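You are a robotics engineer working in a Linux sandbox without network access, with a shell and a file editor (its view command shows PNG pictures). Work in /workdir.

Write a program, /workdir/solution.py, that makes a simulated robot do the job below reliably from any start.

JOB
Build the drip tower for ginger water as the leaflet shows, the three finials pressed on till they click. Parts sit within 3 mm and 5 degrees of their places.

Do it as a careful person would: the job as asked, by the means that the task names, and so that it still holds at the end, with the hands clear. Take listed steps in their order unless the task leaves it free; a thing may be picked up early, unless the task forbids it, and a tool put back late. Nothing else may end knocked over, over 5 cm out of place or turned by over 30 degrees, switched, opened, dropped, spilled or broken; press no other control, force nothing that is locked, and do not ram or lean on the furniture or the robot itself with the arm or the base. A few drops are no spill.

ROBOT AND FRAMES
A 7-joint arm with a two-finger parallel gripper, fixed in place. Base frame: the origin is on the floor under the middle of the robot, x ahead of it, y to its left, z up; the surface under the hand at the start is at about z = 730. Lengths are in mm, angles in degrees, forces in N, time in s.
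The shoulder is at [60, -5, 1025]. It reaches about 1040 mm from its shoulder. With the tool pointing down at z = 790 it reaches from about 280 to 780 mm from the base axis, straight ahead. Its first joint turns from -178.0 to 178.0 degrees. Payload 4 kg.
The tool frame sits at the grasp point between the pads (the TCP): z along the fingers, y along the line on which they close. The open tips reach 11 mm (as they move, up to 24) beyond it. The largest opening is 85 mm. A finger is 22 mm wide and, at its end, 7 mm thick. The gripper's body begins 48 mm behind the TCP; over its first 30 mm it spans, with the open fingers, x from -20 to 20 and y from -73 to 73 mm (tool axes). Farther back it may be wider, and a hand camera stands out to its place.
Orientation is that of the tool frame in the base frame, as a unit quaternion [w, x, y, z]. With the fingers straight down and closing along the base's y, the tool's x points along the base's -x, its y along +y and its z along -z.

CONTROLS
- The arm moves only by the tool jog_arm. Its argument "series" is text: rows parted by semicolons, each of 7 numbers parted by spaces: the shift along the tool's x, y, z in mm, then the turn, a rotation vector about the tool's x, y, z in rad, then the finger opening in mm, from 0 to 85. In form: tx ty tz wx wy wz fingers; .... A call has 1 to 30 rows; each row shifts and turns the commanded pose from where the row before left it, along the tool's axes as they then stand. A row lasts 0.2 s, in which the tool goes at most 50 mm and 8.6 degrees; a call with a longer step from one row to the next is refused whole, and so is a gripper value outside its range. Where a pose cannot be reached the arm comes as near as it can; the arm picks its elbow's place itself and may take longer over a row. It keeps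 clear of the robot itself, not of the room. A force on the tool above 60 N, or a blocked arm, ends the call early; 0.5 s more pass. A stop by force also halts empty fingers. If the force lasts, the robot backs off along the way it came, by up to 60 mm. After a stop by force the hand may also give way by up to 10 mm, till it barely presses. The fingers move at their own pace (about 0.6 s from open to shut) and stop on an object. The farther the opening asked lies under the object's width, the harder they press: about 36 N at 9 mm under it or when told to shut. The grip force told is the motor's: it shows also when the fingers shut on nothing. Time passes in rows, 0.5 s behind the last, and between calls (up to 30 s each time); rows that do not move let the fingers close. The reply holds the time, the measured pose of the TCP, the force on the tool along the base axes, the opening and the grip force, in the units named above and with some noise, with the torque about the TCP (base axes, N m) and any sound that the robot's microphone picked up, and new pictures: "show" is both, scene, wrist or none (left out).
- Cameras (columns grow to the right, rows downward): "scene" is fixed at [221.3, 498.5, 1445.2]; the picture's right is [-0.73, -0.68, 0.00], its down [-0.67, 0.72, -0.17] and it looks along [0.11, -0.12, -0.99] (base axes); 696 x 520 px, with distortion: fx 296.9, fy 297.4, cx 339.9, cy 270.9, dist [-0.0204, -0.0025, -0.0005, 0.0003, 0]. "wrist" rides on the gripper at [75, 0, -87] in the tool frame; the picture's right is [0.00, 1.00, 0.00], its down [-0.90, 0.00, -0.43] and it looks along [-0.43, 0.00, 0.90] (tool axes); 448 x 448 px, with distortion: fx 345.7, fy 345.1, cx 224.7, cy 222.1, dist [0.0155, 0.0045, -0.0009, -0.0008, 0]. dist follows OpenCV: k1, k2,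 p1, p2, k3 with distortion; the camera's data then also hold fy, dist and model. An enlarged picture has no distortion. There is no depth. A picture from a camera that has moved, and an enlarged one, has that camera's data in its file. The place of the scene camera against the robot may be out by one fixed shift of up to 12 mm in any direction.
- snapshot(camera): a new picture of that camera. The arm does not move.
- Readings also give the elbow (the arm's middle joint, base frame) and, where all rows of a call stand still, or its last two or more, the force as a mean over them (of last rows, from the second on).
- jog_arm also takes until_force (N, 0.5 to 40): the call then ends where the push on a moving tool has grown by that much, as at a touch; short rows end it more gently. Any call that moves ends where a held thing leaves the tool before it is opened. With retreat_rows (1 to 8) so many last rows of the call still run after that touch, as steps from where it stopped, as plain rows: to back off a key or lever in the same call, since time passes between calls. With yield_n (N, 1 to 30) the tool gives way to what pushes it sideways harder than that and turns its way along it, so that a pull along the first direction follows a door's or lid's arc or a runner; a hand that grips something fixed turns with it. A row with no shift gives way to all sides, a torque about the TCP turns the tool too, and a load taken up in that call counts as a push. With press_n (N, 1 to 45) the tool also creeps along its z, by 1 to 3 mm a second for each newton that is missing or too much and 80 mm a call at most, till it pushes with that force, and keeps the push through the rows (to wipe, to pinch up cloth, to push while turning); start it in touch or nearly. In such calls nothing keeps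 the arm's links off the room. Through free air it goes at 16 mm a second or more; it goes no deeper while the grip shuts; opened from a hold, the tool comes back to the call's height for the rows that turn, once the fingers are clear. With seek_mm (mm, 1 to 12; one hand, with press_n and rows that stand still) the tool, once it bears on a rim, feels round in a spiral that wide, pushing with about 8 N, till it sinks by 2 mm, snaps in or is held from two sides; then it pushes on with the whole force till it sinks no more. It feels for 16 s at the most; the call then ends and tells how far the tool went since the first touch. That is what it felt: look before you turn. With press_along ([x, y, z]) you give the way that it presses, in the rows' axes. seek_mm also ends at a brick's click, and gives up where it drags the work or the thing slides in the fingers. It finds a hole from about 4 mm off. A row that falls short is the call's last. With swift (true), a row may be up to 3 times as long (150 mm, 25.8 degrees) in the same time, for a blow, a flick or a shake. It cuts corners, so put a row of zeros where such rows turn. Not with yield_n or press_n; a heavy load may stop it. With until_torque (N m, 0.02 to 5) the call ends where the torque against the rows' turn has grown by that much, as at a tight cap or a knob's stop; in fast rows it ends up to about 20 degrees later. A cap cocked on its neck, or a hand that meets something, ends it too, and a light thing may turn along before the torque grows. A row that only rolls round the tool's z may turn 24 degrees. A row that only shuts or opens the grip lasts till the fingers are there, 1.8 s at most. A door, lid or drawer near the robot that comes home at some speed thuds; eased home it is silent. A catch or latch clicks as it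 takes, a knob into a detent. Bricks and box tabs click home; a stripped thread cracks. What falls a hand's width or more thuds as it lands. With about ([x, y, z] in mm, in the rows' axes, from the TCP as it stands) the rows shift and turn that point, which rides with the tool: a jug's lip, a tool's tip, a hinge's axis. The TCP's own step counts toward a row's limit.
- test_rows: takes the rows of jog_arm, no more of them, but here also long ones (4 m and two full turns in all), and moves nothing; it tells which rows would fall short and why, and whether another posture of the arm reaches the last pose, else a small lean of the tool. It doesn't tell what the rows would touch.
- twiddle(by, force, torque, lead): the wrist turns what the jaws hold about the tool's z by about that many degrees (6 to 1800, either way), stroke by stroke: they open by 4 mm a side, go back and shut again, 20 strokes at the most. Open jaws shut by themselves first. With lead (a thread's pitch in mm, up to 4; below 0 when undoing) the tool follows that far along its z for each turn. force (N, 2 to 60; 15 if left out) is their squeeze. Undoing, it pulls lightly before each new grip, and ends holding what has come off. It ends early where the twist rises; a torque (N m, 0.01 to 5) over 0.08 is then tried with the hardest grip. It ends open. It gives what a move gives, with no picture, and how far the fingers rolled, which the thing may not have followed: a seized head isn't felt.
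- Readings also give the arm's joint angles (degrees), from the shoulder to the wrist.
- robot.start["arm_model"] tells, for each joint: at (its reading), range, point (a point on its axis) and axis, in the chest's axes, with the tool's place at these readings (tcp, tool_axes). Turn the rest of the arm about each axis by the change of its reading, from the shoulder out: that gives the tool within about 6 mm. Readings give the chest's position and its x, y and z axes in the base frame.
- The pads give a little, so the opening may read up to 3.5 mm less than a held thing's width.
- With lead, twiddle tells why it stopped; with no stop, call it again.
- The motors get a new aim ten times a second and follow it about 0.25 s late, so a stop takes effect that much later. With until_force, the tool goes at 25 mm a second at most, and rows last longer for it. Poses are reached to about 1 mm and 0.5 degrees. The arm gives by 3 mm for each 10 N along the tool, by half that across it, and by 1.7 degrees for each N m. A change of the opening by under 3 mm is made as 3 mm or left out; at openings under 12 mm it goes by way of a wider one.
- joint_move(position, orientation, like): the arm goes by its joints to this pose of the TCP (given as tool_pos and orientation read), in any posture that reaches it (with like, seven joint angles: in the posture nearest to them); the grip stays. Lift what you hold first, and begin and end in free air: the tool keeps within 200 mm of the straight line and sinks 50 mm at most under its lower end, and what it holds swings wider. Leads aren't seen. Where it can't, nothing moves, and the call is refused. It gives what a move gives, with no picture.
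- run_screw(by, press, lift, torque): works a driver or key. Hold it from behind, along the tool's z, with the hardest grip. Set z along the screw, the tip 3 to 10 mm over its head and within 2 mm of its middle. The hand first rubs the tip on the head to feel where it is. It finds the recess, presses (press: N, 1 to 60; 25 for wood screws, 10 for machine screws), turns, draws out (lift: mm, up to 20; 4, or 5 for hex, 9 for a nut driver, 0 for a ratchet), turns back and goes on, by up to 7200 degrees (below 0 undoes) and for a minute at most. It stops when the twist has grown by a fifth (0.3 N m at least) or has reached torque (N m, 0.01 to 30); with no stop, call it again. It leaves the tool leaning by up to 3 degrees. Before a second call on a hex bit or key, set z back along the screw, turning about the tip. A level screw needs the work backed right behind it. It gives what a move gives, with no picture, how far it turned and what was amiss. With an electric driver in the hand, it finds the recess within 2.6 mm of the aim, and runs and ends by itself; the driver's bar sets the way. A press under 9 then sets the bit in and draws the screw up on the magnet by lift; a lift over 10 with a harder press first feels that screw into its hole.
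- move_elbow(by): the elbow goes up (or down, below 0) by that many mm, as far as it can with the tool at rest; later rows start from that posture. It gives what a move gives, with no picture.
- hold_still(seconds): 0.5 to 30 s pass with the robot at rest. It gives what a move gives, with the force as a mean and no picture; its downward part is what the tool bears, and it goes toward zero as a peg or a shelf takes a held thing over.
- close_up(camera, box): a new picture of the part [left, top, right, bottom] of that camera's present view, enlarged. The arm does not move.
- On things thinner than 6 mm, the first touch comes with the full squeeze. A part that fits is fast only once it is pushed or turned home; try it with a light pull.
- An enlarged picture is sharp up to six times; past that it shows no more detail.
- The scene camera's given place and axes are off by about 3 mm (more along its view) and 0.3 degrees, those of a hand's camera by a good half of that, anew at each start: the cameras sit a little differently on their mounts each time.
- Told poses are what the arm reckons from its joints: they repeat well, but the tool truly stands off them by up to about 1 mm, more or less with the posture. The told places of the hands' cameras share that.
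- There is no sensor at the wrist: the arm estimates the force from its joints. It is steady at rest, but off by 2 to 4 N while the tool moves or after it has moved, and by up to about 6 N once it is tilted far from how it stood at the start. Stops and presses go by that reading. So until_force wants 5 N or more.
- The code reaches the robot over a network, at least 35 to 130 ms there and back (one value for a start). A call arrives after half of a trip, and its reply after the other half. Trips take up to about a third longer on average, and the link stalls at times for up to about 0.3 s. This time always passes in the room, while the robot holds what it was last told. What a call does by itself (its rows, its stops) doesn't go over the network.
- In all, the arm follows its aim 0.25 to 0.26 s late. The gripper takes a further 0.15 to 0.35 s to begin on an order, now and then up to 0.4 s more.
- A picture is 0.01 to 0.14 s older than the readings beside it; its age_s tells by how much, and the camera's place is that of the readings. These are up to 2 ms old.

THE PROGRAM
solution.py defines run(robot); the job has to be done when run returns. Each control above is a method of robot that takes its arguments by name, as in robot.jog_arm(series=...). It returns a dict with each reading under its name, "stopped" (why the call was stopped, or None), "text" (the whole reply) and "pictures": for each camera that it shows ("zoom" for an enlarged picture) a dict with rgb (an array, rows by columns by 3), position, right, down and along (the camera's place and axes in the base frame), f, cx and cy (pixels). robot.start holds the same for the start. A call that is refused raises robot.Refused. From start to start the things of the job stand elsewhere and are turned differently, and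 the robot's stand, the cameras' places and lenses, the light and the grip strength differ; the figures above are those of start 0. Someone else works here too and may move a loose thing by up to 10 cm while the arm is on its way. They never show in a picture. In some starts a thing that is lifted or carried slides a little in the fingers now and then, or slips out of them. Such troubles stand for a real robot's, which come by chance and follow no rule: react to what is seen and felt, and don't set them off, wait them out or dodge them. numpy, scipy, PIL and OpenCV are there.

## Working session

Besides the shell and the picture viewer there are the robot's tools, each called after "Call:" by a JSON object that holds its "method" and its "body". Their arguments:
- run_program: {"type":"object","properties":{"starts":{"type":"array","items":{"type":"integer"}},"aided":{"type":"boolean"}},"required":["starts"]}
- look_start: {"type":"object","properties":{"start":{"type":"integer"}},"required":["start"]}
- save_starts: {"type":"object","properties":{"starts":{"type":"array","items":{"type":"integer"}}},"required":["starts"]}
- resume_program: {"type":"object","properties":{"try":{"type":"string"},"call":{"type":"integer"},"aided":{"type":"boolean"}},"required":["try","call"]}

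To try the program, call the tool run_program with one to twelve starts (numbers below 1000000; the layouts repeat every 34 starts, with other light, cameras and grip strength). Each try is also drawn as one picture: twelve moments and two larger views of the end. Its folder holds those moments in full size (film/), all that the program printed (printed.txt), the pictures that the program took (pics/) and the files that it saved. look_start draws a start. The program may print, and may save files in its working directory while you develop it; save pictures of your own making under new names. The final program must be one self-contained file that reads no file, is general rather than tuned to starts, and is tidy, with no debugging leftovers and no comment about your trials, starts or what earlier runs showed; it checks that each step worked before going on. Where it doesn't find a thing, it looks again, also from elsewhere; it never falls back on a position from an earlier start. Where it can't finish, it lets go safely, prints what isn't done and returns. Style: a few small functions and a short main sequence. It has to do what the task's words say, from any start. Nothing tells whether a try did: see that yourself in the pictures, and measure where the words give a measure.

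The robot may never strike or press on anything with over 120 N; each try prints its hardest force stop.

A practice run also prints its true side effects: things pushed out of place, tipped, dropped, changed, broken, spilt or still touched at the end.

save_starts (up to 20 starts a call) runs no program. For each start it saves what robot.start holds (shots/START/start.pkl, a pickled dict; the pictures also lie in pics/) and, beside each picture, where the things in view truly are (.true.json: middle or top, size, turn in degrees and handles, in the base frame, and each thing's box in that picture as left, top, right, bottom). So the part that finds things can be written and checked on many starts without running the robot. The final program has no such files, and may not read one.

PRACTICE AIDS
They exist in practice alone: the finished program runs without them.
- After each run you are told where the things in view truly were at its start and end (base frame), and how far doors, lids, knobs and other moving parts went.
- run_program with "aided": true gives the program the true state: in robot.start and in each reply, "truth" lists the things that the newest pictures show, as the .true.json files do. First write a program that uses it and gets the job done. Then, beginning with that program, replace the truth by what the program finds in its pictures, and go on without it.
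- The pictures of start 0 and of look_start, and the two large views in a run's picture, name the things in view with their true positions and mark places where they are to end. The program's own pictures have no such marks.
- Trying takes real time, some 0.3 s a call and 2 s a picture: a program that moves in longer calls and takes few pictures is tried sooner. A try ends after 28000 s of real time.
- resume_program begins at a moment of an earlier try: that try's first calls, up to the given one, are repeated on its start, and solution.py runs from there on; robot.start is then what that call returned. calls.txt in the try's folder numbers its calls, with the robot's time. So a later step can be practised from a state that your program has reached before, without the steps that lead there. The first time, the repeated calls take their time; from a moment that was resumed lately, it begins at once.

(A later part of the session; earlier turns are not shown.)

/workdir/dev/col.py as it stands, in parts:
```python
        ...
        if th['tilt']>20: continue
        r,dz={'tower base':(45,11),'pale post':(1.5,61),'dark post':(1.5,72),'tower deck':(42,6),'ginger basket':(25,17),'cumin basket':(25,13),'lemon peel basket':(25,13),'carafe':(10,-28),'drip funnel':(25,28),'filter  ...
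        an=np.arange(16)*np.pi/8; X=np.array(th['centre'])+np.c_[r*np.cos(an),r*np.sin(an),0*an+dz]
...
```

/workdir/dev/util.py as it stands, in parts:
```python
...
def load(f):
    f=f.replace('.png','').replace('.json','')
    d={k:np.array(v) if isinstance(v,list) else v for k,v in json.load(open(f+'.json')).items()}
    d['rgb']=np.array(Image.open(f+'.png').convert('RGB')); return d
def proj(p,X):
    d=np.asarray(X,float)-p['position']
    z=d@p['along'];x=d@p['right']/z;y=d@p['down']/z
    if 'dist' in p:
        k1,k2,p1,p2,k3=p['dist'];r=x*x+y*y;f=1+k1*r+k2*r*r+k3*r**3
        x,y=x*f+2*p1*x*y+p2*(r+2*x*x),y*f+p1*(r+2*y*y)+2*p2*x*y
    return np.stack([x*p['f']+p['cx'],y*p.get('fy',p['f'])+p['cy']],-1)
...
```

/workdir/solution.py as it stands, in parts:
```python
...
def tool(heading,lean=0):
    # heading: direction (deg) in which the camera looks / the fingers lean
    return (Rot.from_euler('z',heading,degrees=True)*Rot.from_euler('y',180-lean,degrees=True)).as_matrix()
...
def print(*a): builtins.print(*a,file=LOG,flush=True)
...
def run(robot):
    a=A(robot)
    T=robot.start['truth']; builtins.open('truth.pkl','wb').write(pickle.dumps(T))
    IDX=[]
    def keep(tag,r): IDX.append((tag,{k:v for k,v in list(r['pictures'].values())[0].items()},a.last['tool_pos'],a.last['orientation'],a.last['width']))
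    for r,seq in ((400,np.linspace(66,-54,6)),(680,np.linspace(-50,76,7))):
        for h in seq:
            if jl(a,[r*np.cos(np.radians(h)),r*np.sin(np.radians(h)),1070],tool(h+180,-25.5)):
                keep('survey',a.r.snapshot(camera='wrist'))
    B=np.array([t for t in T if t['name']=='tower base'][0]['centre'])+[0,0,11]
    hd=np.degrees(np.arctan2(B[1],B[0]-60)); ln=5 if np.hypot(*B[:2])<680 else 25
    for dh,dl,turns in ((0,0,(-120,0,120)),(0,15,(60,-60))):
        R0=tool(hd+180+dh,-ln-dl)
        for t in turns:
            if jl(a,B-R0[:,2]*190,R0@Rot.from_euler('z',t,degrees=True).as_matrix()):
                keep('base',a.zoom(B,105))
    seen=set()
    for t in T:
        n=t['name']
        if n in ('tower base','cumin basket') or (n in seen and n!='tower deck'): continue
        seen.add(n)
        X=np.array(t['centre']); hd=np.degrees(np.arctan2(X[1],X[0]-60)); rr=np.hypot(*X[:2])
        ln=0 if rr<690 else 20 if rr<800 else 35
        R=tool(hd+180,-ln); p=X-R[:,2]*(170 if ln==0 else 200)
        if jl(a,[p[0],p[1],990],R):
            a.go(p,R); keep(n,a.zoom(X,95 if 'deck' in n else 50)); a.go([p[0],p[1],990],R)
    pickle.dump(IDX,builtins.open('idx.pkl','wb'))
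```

View /workdir/v/a.png

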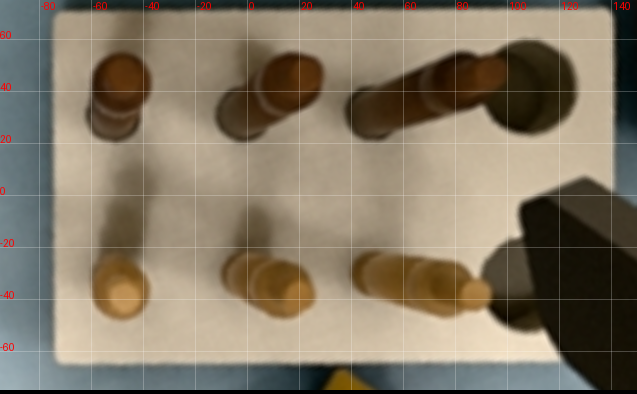

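```bash
cd /workdir
mkdir -p src; cat > src/a_shapes.py <<'E'
"""Builds the drip tower: finds the parts with the hand camera and sets them together in the leaflet's order.

Lengths are in mm. A pose is a 4 x 4 matrix; a part's z runs up its axis from its lowest point.
"""
import cv2
import numpy as np
from scipy.ndimage import distance_transform_edt, maximum_filter
from scipy.optimize import least_squares
from scipy.spatial import ConvexHull
from scipy.spatial.transform import Rotation

TABLE = 730.0
UP = np.array([0.0, 0.0, 1.0])


class Trouble(Exception):
    """A step that did not work."""


# ---------------------------------------------------------------- poses

def pose(at=(0, 0, 0), turn=np.eye(3)):
    result = np.eye(4)
    result[:3, :3], result[:3, 3] = turn, at
    return result


def spin(axes, *degrees):
    return pose(turn=Rotation.from_euler(axes, degrees[0] if len(axes) == 1 else degrees, degrees=True).as_matrix())


def carry(by, points):
    return np.asarray(points, float) @ by[:3, :3].T + by[:3, 3]


def inverse(of):
    return pose(-of[:3, :3].T @ of[:3, 3], of[:3, :3].T)


def shifted(of, by):
    return pose(of[:3, 3] + by, of[:3, :3])


def twist(six):
    return pose(six[:3], Rotation.from_rotvec(six[3:]).as_matrix())


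def unit(vectors):
    return vectors / (np.linalg.norm(vectors, axis=-1, keepdims=True) + 1e-9)


def bearing(vector):
    return np.degrees(np.arctan2(vector[1], vector[0]))


def slant(of):
    return np.degrees(np.arccos(np.clip(of[2, 2], -1, 1)))


def circle(radius, height, spacing=1.5):
    """Points on a level circle, and its outward directions there."""
    angles = np.linspace(0, 2 * np.pi, max(16, int(2 * np.pi * radius / spacing)), endpoint=False)
    out = np.c_[np.cos(angles), np.sin(angles), 0 * angles]
    return out * radius + height * UP, out


# ---------------------------------------------------------------- shapes

class Round:
    """A turned part, given by its profile of (radius, height) from the foot outwards, up and back to the axis."""
    CELL, MARGIN = 0.25, 30

    def __init__(self, name, colour, profile, rim, grip=None, feet=(TABLE,)):
        self.name, self.colour, self.rim, self.grip, self.feet = name, colour, rim, grip, feet
        self.profile = np.array(profile, float)
        self.radius, self.height = self.profile.max(0)
        self.middle = UP * self.height / 2
        self.reach = np.hypot(self.radius, self.height / 2)
        self.normals = unit(np.diff(self.profile, axis=0)[:, ::-1] * [1, -1])
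        size = (np.array([self.height + 2 * self.MARGIN, self.radius + self.MARGIN]) / self.CELL).astype(int)
        corners = np.round((self.profile + [0, self.MARGIN]) / self.CELL).astype(np.int32)
        solid = cv2.fillPoly(np.zeros(size, np.uint8), [corners], 1)
        self.field = (distance_transform_edt(1 - solid) - distance_transform_edt(solid)) * self.CELL

    def distance(self, points):
        cells = np.stack([points[..., 2] + self.MARGIN, np.hypot(points[..., 0], points[..., 1])], -1) / self.CELL
        kept = np.clip(cells, 0, np.array(self.field.shape) - 1)
        index = (kept + 0.49).astype(int)
        return self.field[index[..., 0], index[..., 1]] + np.linalg.norm(cells - kept, axis=-1) * self.CELL

    def edges(self, eye):
        """Points and directions of the creases and outlines that face the eye."""
        points, directions = [], []
        for (radius, height), before, after in zip(self.profile[1:-1], self.normals[:-1], self.normals[1:]):
            ring, out = circle(radius, height)
            sight = eye - ring
            first, second = (((n[0] * out + n[1] * UP) * sight).sum(1) > 0 for n in (before, after))
            shown = (first != second) | ((before @ after < 0.87) & (first | (self.colour == "glass")))
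            points.append(ring[shown])
            directions.append(np.cross(UP, out[shown]))
        for start, end, (across, upward) in zip(self.profile[:-1], self.profile[1:], self.normals):
            cosine = (across * start[0] - upward * (eye[2] - start[1])) / (across * np.hypot(*eye[:2]) + 1e-9)
            length = np.linalg.norm(end - start)
            if across > 0.1 and abs(cosine) < 0.97 and length > 1.5:
                line = start + np.outer((np.arange(int(length / 1.5)) + 0.5) / int(length / 1.5), end - start)
                for angle in np.arctan2(eye[1], eye[0]) + np.arccos(cosine) * np.array([1, -1]):
                    plane = np.array([[np.cos(angle), np.sin(angle), 0], UP])
                    points.append(line @ plane)
                    directions.append(np.tile((end - start) @ plane / length, (len(line), 1)))
        return np.vstack(points), np.vstack(directions)

    def skin(self, eye):
        """Points that face the eye and show the part's colour."""
        points = [np.zeros((0, 3))]
        for start, end, (across, upward) in zip(self.profile[:-1], self.profile[1:], self.normals):
            count = int(np.linalg.norm(end - start) / 4) + 1
            for radius, height in start + np.outer((np.arange(count) + 0.5) / count, end - start):
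                if radius > min(self.radius * 0.9, self.radius - 7 * (self.radius < 23)) and across > -0.1:
                    ring, out = circle(radius, height, 6)
                    points.append(ring[((across * out + upward * UP) * unit(eye - ring)).sum(1) > 0.4])
        return np.vstack(points)

    def hull(self):
        """Points all over the outside."""
        heights = np.linspace(0, self.height, int(self.height / 10) + 2)
        return np.vstack([circle(self.width_at(height) / 2, height, 12)[0] for height in heights])

    def width_at(self, height):
        row = self.field[int((height + self.MARGIN) / self.CELL)]
        return 2 * self.CELL * np.flatnonzero(row <= 0.3).max()

    def lying(self):
        """The poses in which it can lie on its side on the table, its middle over the origin."""
        outline = np.vstack([self.profile, self.profile * [-1, 1]])
        hull, poses = ConvexHull(outline), []
        for ends, (across, upward, offset) in zip(outline[hull.simplices], hull.equations):
            if across > 0.5 and np.linalg.norm(ends[0] - ends[1]) > max(9, self.height / 6):
                turn = spin("y", np.degrees(np.arctan2(across, -upward)))
                poses.append(shifted(turn, (TABLE - offset) * UP - carry(turn, self.middle) * [1, 1, 0]))
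        return poses


class Plate:
    """A flat part with round corners; holes are (x, y, radius, chamfer), the large one first."""

    def __init__(self, name, colour, size, holes=(), feet=(TABLE,)):
        self.name, self.colour, self.holes, self.feet = name, colour, holes, feet
        self.size, self.height = np.array(size, float), size[2]
        self.middle = UP * self.height / 2
        self.reach = self.radius = np.linalg.norm(self.size) / 2 - 4
        ring, out = circle(12, self.height)
        points, outs = [ring + np.sign(out) * (self.size / 2 - 12)], [out]
        for out in np.array([[1, 0, 0], [0, 1, 0], [-1, 0, 0], [0, -1, 0]]):
            along = np.cross(UP, out)
            half = abs(along) @ self.size / 2 - 13
            points.append(out * self.size / 2 + np.outer(np.arange(-half, half, 2.5), along) + self.height * UP)
            outs.append(np.tile(out, (len(points[-1]), 1)))
        self.outline, self.out = np.vstack(points), np.vstack(outs)

    def distance(self, points):
        beyond = abs(points - self.middle) - self.size / 2
        result = np.linalg.norm(np.maximum(beyond, 0), axis=-1) + np.minimum(beyond.max(-1), 0)
        for x, y, radius, _ in self.holes[:1]:
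            inside = np.maximum(radius - np.hypot(points[..., 0] - x, points[..., 1] - y), 0)
            result = np.where(inside > 0, np.hypot(inside, np.maximum(result, 0)), result)
        return result

    def edges(self, eye):
        facing = (self.out * unit(eye - self.outline)).sum(1) > 0.1
        points, outs = [self.outline, self.outline[facing] - self.height * UP], [self.out, self.out[facing]]
        for x, y, radius, chamfer in self.holes:
            for ring, out in (circle(radius, self.height - chamfer, 1), circle(radius + chamfer, self.height, 2)):
                points.append(ring + [x, y, 0])
                outs.append(out)
        return np.vstack(points), np.cross(UP, np.vstack(outs))

    def skin(self, eye):
        grid = np.stack(np.meshgrid(*(np.linspace(4 - half, half - 4, 9) for half in self.size[:2] / 2), self.height), -1)
        points = grid.reshape(-1, 3)
        for x, y, radius, _ in self.holes:
            points = points[np.hypot(points[:, 0] - x, points[:, 1] - y) > radius + 4]
        return points

    def hull(self):
        return np.vstack([self.outline[::5], self.outline[::5] - self.height * UP])


def basket(name, colour, top):
    return Round(name, colour, [(0, 0), (21.5, 0), (22.5, 1), (22.5, 6), (26.6, 6), (26.6, top - 0.6), (26, top), (24.3, top),
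                                (23.1, top - 1.2), (23.1, top - 8), (0, top - 8)], rim=(26.5, top), grip=(top - 15, top - 8))


AXIS = np.array([0.0, -15.0, 0.0])
POST_PLACES = [AXIS + carry(spin("z", angle), [60, 0, 0]) for angle in (90, 210, 330)]
POST_HOLES = [(x, y, 5.45, 1.1) for x, y, _ in POST_PLACES]
RACK_TOP = TABLE + 34

BASE = Plate("base", "neutral", (156, 140, 22), [(0, -15, 29.8, 1.2)] + POST_HOLES)
DECK = Plate("deck", "wood", (132, 118, 12), [(0, -15, 18, 1.2)] + POST_HOLES, feet=(TABLE, TABLE + 11))
RACK = Plate("rack", "neutral", (217, 139, 34))
LEAFLET = Plate("leaflet", "neutral", (440, 310, 6))
CARAFE = Round("carafe", "glass", [(0, 0), (29, 0), (29, 45), (27, 62), (25.2, 62), (27, 45), (27, 4), (0, 4)],
               rim=(26.6, 62), grip=(30, 42))
PALE_POST = Round("pale post", "wood", [(0, 0), (4, 0), (5, 1), (5, 14), (9, 14), (9, 99), (5, 99), (5, 122), (4, 123), (0, 123)],
                  rim=(9, 99), grip=(72, 85), feet=(RACK_TOP - 14,))
DARK_POST = Round("dark post", "wood", [(0, 0), (9, 0), (9, 120), (5, 120), (5, 143), (4, 144), (0, 144)],
                  rim=(9, 120), grip=(93, 106), feet=(RACK_TOP - 22,))
FUNNEL = Round("funnel", "neutral", [(0, 0), (4, 0), (17.4, 18), (17.4, 28), (26.6, 28), (26.6, 55.4), (26, 56), (24.3, 56),
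                                     (23.1, 54.8), (23.1, 32), (0, 32)], rim=(26.5, 56), grip=(34, 44), feet=(TABLE, RACK_TOP - 28))
FILTER = Round("filter disc", "neutral", [(0, 0), (22, 0), (22, 2.5), (6.3, 2.5), (6.3, 16), (5.3, 17), (0, 17)],
               rim=(22, 2.5), grip=(5, 9))
GINGER = basket("ginger basket", "magenta", 34)
CUMIN = basket("cumin basket", "green", 26)
LEMON = basket("lemon peel basket", "gold", 26)
FINIAL = Round("finial", "gold", [(0, 0), (10.3, 0), (10.3, 16), (9.5, 18.3), (7.3, 20.2), (4, 21.5), (0, 22)],
               rim=(10.3, 16), grip=(4, 10))
VALVE = Round("valve", "gold", [(0, 0), (2.5, 0), (17.4, 18.5), (17.4, 28), (20.3, 28), (20.3, 47.4), (19.7, 48), (11.6, 48),
                                (10.3, 46.7), (10.3, 34), (0, 34)], rim=(20.2, 48), grip=(31, 39), feet=(TABLE, RACK_TOP - 28))
TANK = Round("tank", "glass", [(0, 0), (9.7, 0), (9.7, 12), (23, 12), (29, 18), (29, 74), (25.8, 74), (25.8, 18), (0, 18)],
             rim=(29, 74), grip=(44, 56))
LID = Round("lid", "wood", [(0, 0), (24, 0), (25, 1), (25, 6), (29, 6), (29, 12), (8, 12), (10.7, 25), (8, 28), (0, 28)],
            rim=(29, 12), grip=(15, 22))
RING = Round("ring", "neutral", [(0, 0), (29, 0), (29, 18), (11.5, 18), (10.3, 16.8), (10.3, 1), (0, 1)], rim=(29, 18))


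class Thing:
    """A shape at a pose."""

    def __init__(self, shape, at):
        self.shape, self.pose = shape, at

    @property
    def middle(self):
        return carry(self.pose, self.shape.middle)

    def distance(self, points):
        return self.shape.distance(carry(inverse(self.pose), points))
E
cat > src/b_vision.py <<'E'


# ---------------------------------------------------------------- pictures

NEUTRAL = np.array([0.18, -0.14])  # log of red / green and of blue / green of a grey thing, less the table's
HUES = {"table": (142, 40, 0.11), "gold": (-84, 19, 0.25), "wood": (-56, 19, 0.2), "magenta": (20, 40, 0.3), "green": (-140, 35, 0.3)}


def chroma_of(log_rgb):
    return log_rgb[..., [0, 2]] - log_rgb[..., [1]]


def table_chroma(pictures):
    """The table's colour in this light: it is the bluest large thing in view."""
    pixels = np.log(np.vstack([cv2.blur(p["rgb"], (3, 3))[::4, ::4].reshape(-1, 3) for p in pictures]) + 10.0)
    pixels = pixels[pixels[:, 1] > np.log(70)]
    blueness = pixels[:, 2] - pixels[:, 0]
    return np.median(chroma_of(pixels[blueness > np.percentile(blueness, 88) - 0.15]), axis=0)


def sample(image, pixels):
    flat = pixels.reshape(-1, 2).astype(np.float32)
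    padded = np.pad(flat, ((0, -len(flat) % 512), (0, 0))).reshape(-1, 512, 2)
    values = cv2.remap(image, padded, None, cv2.INTER_LINEAR)
    return values.reshape(-1, *image.shape[2:])[:len(flat)].reshape(*pixels.shape[:-1], *image.shape[2:])


class View:
    """A picture freed of distortion, with its camera's pose and the pixels that the fingers leave free."""

    def __init__(self, picture, tint, correction, fingers):
        self.lens = np.array([[picture["f"], 0, picture["cx"]], [0, picture.get("fy", picture["f"]), picture["cy"]], [0, 0, 1]])
        rgb = picture["rgb"].astype(np.float32)
        if "dist" in picture:
            maps = cv2.initUndistortRectifyMap(self.lens, np.array(picture["dist"]), None, self.lens, rgb.shape[1::-1], cv2.CV_32F)
            rgb = np.maximum(cv2.remap(rgb, *maps, cv2.INTER_CUBIC, borderMode=cv2.BORDER_REPLICATE), 0)
        self.rgb, self.tint, self.cache = rgb, tint, {}
        axes = Rotation.from_matrix(np.c_[picture["right"], picture["down"], picture["along"]]).as_matrix()
        self.told = pose(picture["position"], axes)
        self.camera = self.told @ correction
        self.free = np.pad(np.ones(np.array(rgb.shape[:2]) - 8, np.float32), 4)
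        for corners in fingers:
            cv2.fillConvexPoly(self.free, cv2.convexHull(np.clip(self.project(corners), -5000, 5000).astype(np.int32)), 0)

    @property
    def eye(self):
        return self.camera[:3, 3]

    def project(self, points):
        seen = carry(inverse(self.camera), points) @ self.lens.T
        return seen[..., :2] / np.maximum(seen[..., 2:], 5)

    def pixel_size(self, point):
        return max(carry(inverse(self.camera), point)[2], 20) / self.lens[0, 0]

    def blurred(self, blur):
        return np.log(cv2.GaussianBlur(self.rgb, (0, 0), blur) + 10)

    def gradients(self, blur):
        """The colour's slopes along columns and rows, in units of the picture's grain."""
        if ("slope", blur) not in self.cache:
            image = np.sqrt(cv2.GaussianBlur(self.rgb, (0, 0), blur) + 25)
            slopes = [cv2.Sobel(image, cv2.CV_32F, *order) for order in ((1, 0), (0, 1))]
            grain = np.percentile(np.sqrt((slopes[0] ** 2 + slopes[1] ** 2).sum(2))[self.rgb.max(2) > 50], 35) + 0.02
            self.cache["slope", blur] = [slope / grain for slope in slopes]
        return self.cache["slope", blur]

    def edge_ways(self, blur):
        """Cosine and sine of twice each pixel's edge angle, fading where there is no edge."""
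        if ("way", blur) not in self.cache:
            x, y = self.gradients(blur)
            xx, yy, xy = (x * x).sum(2), (y * y).sum(2), (x * y).sum(2)
            self.cache["way", blur] = np.dstack([xx - yy, 2 * xy]) * (self.free / (xx + yy + 9))[..., None]
        return self.cache["way", blur]

    def colour(self, name):
        """How much each pixel is of this colour, from 0 to 1."""
        if name not in self.cache:
            image = self.blurred(0.7)
            u, v = np.moveaxis(chroma_of(image) - self.tint - NEUTRAL, -1, 0)
            if name == "neutral":
                match = np.clip((0.13 - np.hypot(u, v)) / 0.05, 0, 1) * (image[..., 1] > np.log(45))
            elif name == "glass":
                match = np.clip((0.32 - np.hypot(u + 0.08, v - 0.05)) / 0.1, 0, 1)
            else:
                hue, spread, least = HUES[name]
                off = abs((np.degrees(np.arctan2(v, u)) - hue + 180) % 360 - 180)
                match = np.clip((spread - off) / 6 + 0.5, 0, 1) * np.clip(np.hypot(u, v) / least * 2 - 1, 0, 1)
            self.cache[name] = (match * self.free).astype(np.float32)
        return self.cache[name]


# ---------------------------------------------------------------- fitting a shape to pictures

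RAY_STEPS = np.geomspace(2, 220, 45)


def in_sight(view, points, blockers):
    shown = sample(view.free, view.project(points)) > 0.99
    rays = points[:, None] + unit(view.eye - points)[:, None] * RAY_STEPS[:, None]
    for thing in blockers:
        if thing.shape.colour != "glass":
            shown &= thing.distance(rays).min(1) > -0.5
    return shown


def outline(view, thing, others=()):
    """The thing's visible edge points, in its own frame, with their directions."""
    points, directions = thing.shape.edges(carry(inverse(thing.pose), view.eye))
    shown = in_sight(view, carry(thing.pose, points), [thing, *others])
    return points[shown], directions[shown]


def across_edges(view, at, points, directions):
    pixels = view.project(carry(at, points))
    return pixels, unit(view.project(carry(at, points + 0.2 * directions)) - pixels)[:, ::-1] * [1, -1]


def nearest_edges(view, pixels, normals, reach):
    """For each pixel, the offset along its normal to the likeliest edge within reach, and that edge's weight."""
    steps = np.linspace(-1, 1, 2 * int(min(reach * 2.5 + 2, 30)) + 1) * (reach * 2.5 + 1)
    spots = pixels[:, None] + normals[:, None] * steps[:, None]
    x, y = (sample(slope, spots) for slope in view.gradients(0.9))
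    nx, ny = normals[:, :1, None], normals[:, 1:, None]
    over, along = ((x * nx + y * ny) ** 2).sum(2), ((x * ny - y * nx) ** 2).sum(2)
    before, peak, after = np.sqrt(over[:, :-2]), np.sqrt(over[:, 1:-1]), np.sqrt(over[:, 2:])
    offsets = steps[1:-1] + (steps[1] - steps[0]) * (after - before) / (2 * np.maximum(2 * peak - before - after, 1e-6))
    clearness = np.maximum((over - 2 * along) / (over + 6), 0)[:, 1:-1] * (peak > before) * (peak >= after)
    weights = clearness * np.exp(-0.5 * (offsets / reach) ** 2)
    rows, best = np.arange(len(pixels)), (weights * peak ** 0.4).argmax(1)
    return np.where(weights[rows, best] > 0, offsets[rows, best], 0), weights[rows, best]


def refine(views, thing, freedom, others=(), axes=np.eye(3), reach=2.0):
    """Draws the thing's edges onto the pictures'. freedom: how far it may shift (mm) and turn (degrees) along the axes.

    Returns the new pose and the share of its edges that the pictures bear out.
    """
    scale = np.r_[freedom[:3], np.radians(freedom[3:])]
    pivot, change, support = pose(thing.middle, axes), np.zeros(6), 0.0

    def moved(by):
        return pivot @ twist(by * scale) @ inverse(pivot) @ thing.pose

    for step, narrowing in enumerate((1, 1, 0.6, 0.4, 0.25, 0.15, 0.1, 0.1)):
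        at = moved(change)
        if step in (0, 3):
            outlines = [(view, *outline(view, Thing(thing.shape, at), others)) for view in views]
        nudged = [moved(change + 0.01 * row) for row in np.eye(6)]
        matrix, vector, found = np.eye(6), -change, []
        for view, points, directions in outlines:
            if len(points) < 8:
                continue
            size = view.pixel_size(thing.middle)
            spread = max(reach * narrowing / size, 0.35 / size, 0.9)
            pixels, normals = across_edges(view, at, points, directions)
            offsets, weights = nearest_edges(view, pixels, normals, spread)
            slopes = np.stack([((view.project(carry(other, points)) - pixels) * normals).sum(1) / 0.01 for other in nudged], 1)
            weighted = slopes.T * weights / (2 * spread) ** 2
            matrix, vector = matrix + weighted @ slopes, vector + weighted @ offsets
            found.append(weights)
        if not found:
            return thing.pose, 0.0
        change = change + np.linalg.solve(matrix, vector)
        support = np.concatenate(found).sum() / max(sum(map(len, found)), 30)
    return moved(change), support


def slide(views, thing, span, others=(), axes=np.eye(3)[:2]):
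    """Tries the thing at every shift within span along two axes; returns the best pose and how well its edges agree there."""
    step = max(0.6, 1.1 * min(view.pixel_size(thing.middle) for view in views))
    line = np.arange(-int(span / step), int(span / step) + 1) * step
    shifts = np.stack(np.meshgrid(line, line), -1).reshape(-1, 2) @ axes
    total, count = np.zeros(len(shifts)), 0
    for view in views:
        points, directions = outline(view, thing, others)
        thinning = len(points) // 150 + 1
        pixels, normals = across_edges(view, thing.pose, points[::thinning], directions[::thinning])
        if len(pixels):
            blur = 1.0 if view.pixel_size(thing.middle) > 0.33 else 2.0
            moved = view.project(carry(thing.pose, points[::thinning])[:, None] + shifts)
            ways = sample(view.edge_ways(blur), moved)
            doubled = np.c_[normals[:, 0] ** 2 - normals[:, 1] ** 2, 2 * normals[:, 0] * normals[:, 1]]
            total, count = total + np.einsum("psc,pc->s", ways, doubled), count + len(pixels)
    return shifted(thing.pose, shifts[total.argmax()]), total.max() / max(count, 30)


def colour_share(views, thing, others=()):
    shares = []
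    for view in views:
        points = carry(thing.pose, thing.shape.skin(carry(inverse(thing.pose), view.eye)))
        points = points[in_sight(view, points, [thing, *others])] if len(points) else points
        shares += list(sample(view.colour(thing.shape.colour), view.project(points))) if len(points) else []
    return np.mean(shares) if shares else 0.0
E
cat > src/c_hand.py <<'E'


# ---------------------------------------------------------------- the hand's shape

def tip_reach(opening):
    """How far the finger tips stand beyond the tool's point at this opening."""
    return np.sqrt(57.0 ** 2 - (opening / 2 - 6.5) ** 2) - 33.0


def finger_blocks(opening):
    """The corners of the blocks that make up the fingers, a little oversize, in the tool's frame."""
    half, tip = opening / 2 - 0.7, tip_reach(opening) + 1
    blocks = []
    for side in (1, -1):
        pad = [(half, tip), (half + 9, tip), (half + 16, tip - 8), (half + 16, tip - 42), (half, tip - 42)]
        links = [(half, tip - 38), (half + 32, tip - 42), (74, -70), (6, -60)]
        blocks += [np.array([(x, side * y, z) for y, z in shape for x in (-wide, wide)]) for shape, wide in ((pad, 12.5), (links, 20))]
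    return blocks
E
cat > dev/data.py <<'E'
import sys,pickle,glob,time
sys.path.insert(0,'/workdir/dev')
for f in sorted(glob.glob('/workdir/src/*.py')): exec(compile(open(f).read(),f,'exec'))
from PIL import Image
from util import hcat
def toolpose(t,q): return pose(t,Rotation.from_quat([*q[1:],q[0]]).as_matrix())
def dataset(s,corr=np.eye(4),run='011'):
    I=pickle.load(open(f'/workdir/runs/{run}_start{s}/idx.pkl','rb'));T=pickle.load(open(f'/workdir/runs/{run}_start{s}/truth.pkl','rb'))
    tint=table_chroma([i[1] for i in I if i[0]=='survey'])
    V=[]
    for tag,p,t,q,w in I:
        v=View(p,tint,corr,[carry(toolpose(t,q),b) for b in finger_blocks(w)]); v.tag=tag; v.tool=toolpose(t,q); V.append(v)
    return V,T
def draw(v,things,k=1,others=(),crop=None,size=None):
    im=cv2.resize((v.rgb*(0.5+0.5*v.free[...,None])).clip(0,255).astype('u1'),None,fx=k,fy=k,interpolation=cv2.INTER_CUBIC)
    for t in things:
        P,_=outline(v,t,others)
        for x,y in (v.project(carry(t.pose,P))+.5)*k-.5: 
            if 0<=x<im.shape[1]-1 and 0<=y<im.shape[0]-1: im[int(y+.5),int(x+.5)]=(255,0,0) if t.shape.colour not in('magenta','wood') else (0,255,0)
    im=Image.fromarray(im)
    if crop:
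        c=v.project(things[0].middle)*k; h=crop/v.pixel_size(things[0].middle)*k; im=im.crop([int(a) for a in (c[0]-h,c[1]-h,c[0]+h,c[1]+h)])
    if size: im=im.resize((size,size),Image.LANCZOS)
    return im
E
cd dev; cat > t1.py <<'E'
from data import *
np.set_printoptions(precision=2,suppress=True,linewidth=170)
print([round(tip_reach(w),1) for w in (85,53,20,0)])
for s in (0,1,16,19,26,28):
    V,T=dataset(s); b=T[0]
    B=[v for v in V if v.tag=='base']; fits=[]
    t0=time.time()
    for v in B:
        th=Thing(BASE,pose([*b['centre'][:2],730])@spin('z',b['yaw']))
        th.pose,sc=slide([v],th,8)
        th.pose,su=refine([v],th,[5,5,5,1,1,2]); fits.append(th.pose)
    anchors=np.vstack([BASE.outline[::25]])
    for mode in ('cam','tool'):
        told=[v.told if mode=='cam' else v.tool@inverse(B[0].tool)@B[0].told for v in B]
        rel=[inverse(v.told)@f for v,f in zip(B,fits)]
        def res(x):
            C=twist(x[:6]*[1,1,1,.01,.01,.01]); P=pose([x[6],x[7],730])@spin('z',x[8])
            return np.r_[np.concatenate([(carry(t@C@r,anchors)-carry(P,anchors)).ravel() for t,r in zip(told,rel)])/np.sqrt(len(anchors))/.3,x[:3]/2,x[3:6]/.3]
        r=least_squares(res,np.r_[np.zeros(6),b['centre'][:2],b['yaw']])
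        C=twist(r.x[:6]*[1,1,1,.01,.01,.01])
        print(s,mode,r.x,b['centre'][:2],b['yaw'],'cost %.1f'%r.cost,'sup %.2f %.2f'%(su,sc),round(time.time()-t0,1))
        if mode=='cam': print('   ',*[carry(t@C@q,[0,0,22])-[r.x[6],r.x[7],752] for t,q in zip(told,rel)]); pickle.dump(C,open(f'corr{s}.pkl','wb'))
E
python3 t1.py
```

```text
[np.float64(11.2), np.float64(20.4), np.float64(23.9), np.float64(23.6)]
0 cam [ -0.6    3.06  -3.51   0.32  -0.45  -0.13 487.62 381.89 -43.58] [487.0, 382.0] -44.0 cost 15.3 sup 0.59 0.84 0.4
    [ 0.18  0.33 -0.43] [0.26 0.1  0.22] [ 0.13  0.03 -0.2 ] [-0.2  -0.23  0.38] [-0.38 -0.24 -0.12]
0 tool [ -1.02   2.2   -4.07   0.37  -0.44  -0.17 486.51 382.09 -43.54] [487.0, 382.0] -44.0 cost 15.4 sup 0.59 0.84 0.4
1 cam [  0.29   2.45   1.86   0.36   0.02  -0.2  448.96 192.58  69.21] [448.0, 193.0] 69.0 cost 13.7 sup 0.64 0.90 0.4
    [0.03 0.17 0.02] [ 0.18  0.01 -0.23] [0.23 0.24 0.1 ] [-0.08 -0.36  0.15] [-0.36 -0.06  0.08]
1 tool [  0.88   1.99   1.67   0.25   0.06  -0.17 449.1  193.28  69.19] [448.0, 193.0] 69.0 cost 11.7 sup 0.64 0.90 0.4
16 cam [ -0.56  -0.08  -1.14   0.36  -0.24  -0.11 536.88 217.29 -50.42] [536.0, 217.0] -50.0 cost 10.1 sup 0.62 0.83 0.4
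    [ 0.07 -0.13 -0.24] [0.24 0.25 0.31] [ 0.08 -0.02 -0.53] [-0.34 -0.01  0.05] [-0.04 -0.09  0.41]
16 tool [ -1.37  -0.48  -1.37   0.38  -0.31  -0.14 535.96 216.81 -50.46] [536.0, 217.0] -50.0 cost 11.3 sup 0.62 0.83 0.4
19 cam [  1.21   2.24  -1.74  -0.07   0.15  -0.04 581.21 223.32 132.21] [579.0, 224.0] 132.0 cost 6.3 sup 0.66 0.83 0.3
    [ 0.02 -0.04  0.06] [ 0.1   0.16 -0.07] [-0.    0.15 -0.57] [ 0.07 -0.12 -0.  ] [-0.19 -0.14  0.44]
19 tool [  1.06   1.1   -2.31  -0.08   0.24  -0.04 580.19 224.22 132.16] [579.0, 224.0] 132.0 cost 7.6 sup 0.66 0.83 0.4
26 cam [   0.68    1.76   -1.6     0.19   -0.19   -0.17  455.5   252.81 -133.75] [456.0, 253.0] -134.0 cost 6.7 sup 0.61 0.88 0.4
    [ 0.09  0.07 -0.47] [-0.    0.23  0.23] [-0.08  0.11  0.15] [ 0.04 -0.26  0.15] [-0.05 -0.15 -0.17]
26 tool [   0.22    2.37   -1.25    0.04   -0.12   -0.13  456.31  252.28 -133.73] [456.0, 253.0] -134.0 cost 6.6 sup 0.61 0.88 0.4
28 cam [   1.65   -0.42    1.2     0.06   -0.17   -0.13  566.59  204.94 -124.59] [566.0, 204.0] -125.0 cost 6.9 sup 0.57 0.90 0.4
    [ 0.01 -0.1  -0.09] [ 0.34  0.33 -0.08] [ 0.18  0.06 -0.04] [-0.42 -0.21 -0.07] [-0.1  -0.08  0.16]
28 tool [   0.86   -0.21    1.23   -0.01   -0.11   -0.11  566.42  204.18 -124.47] [566.0, 204.0] -125.0 cost 6.3 sup 0.57 0.90 0.4
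```

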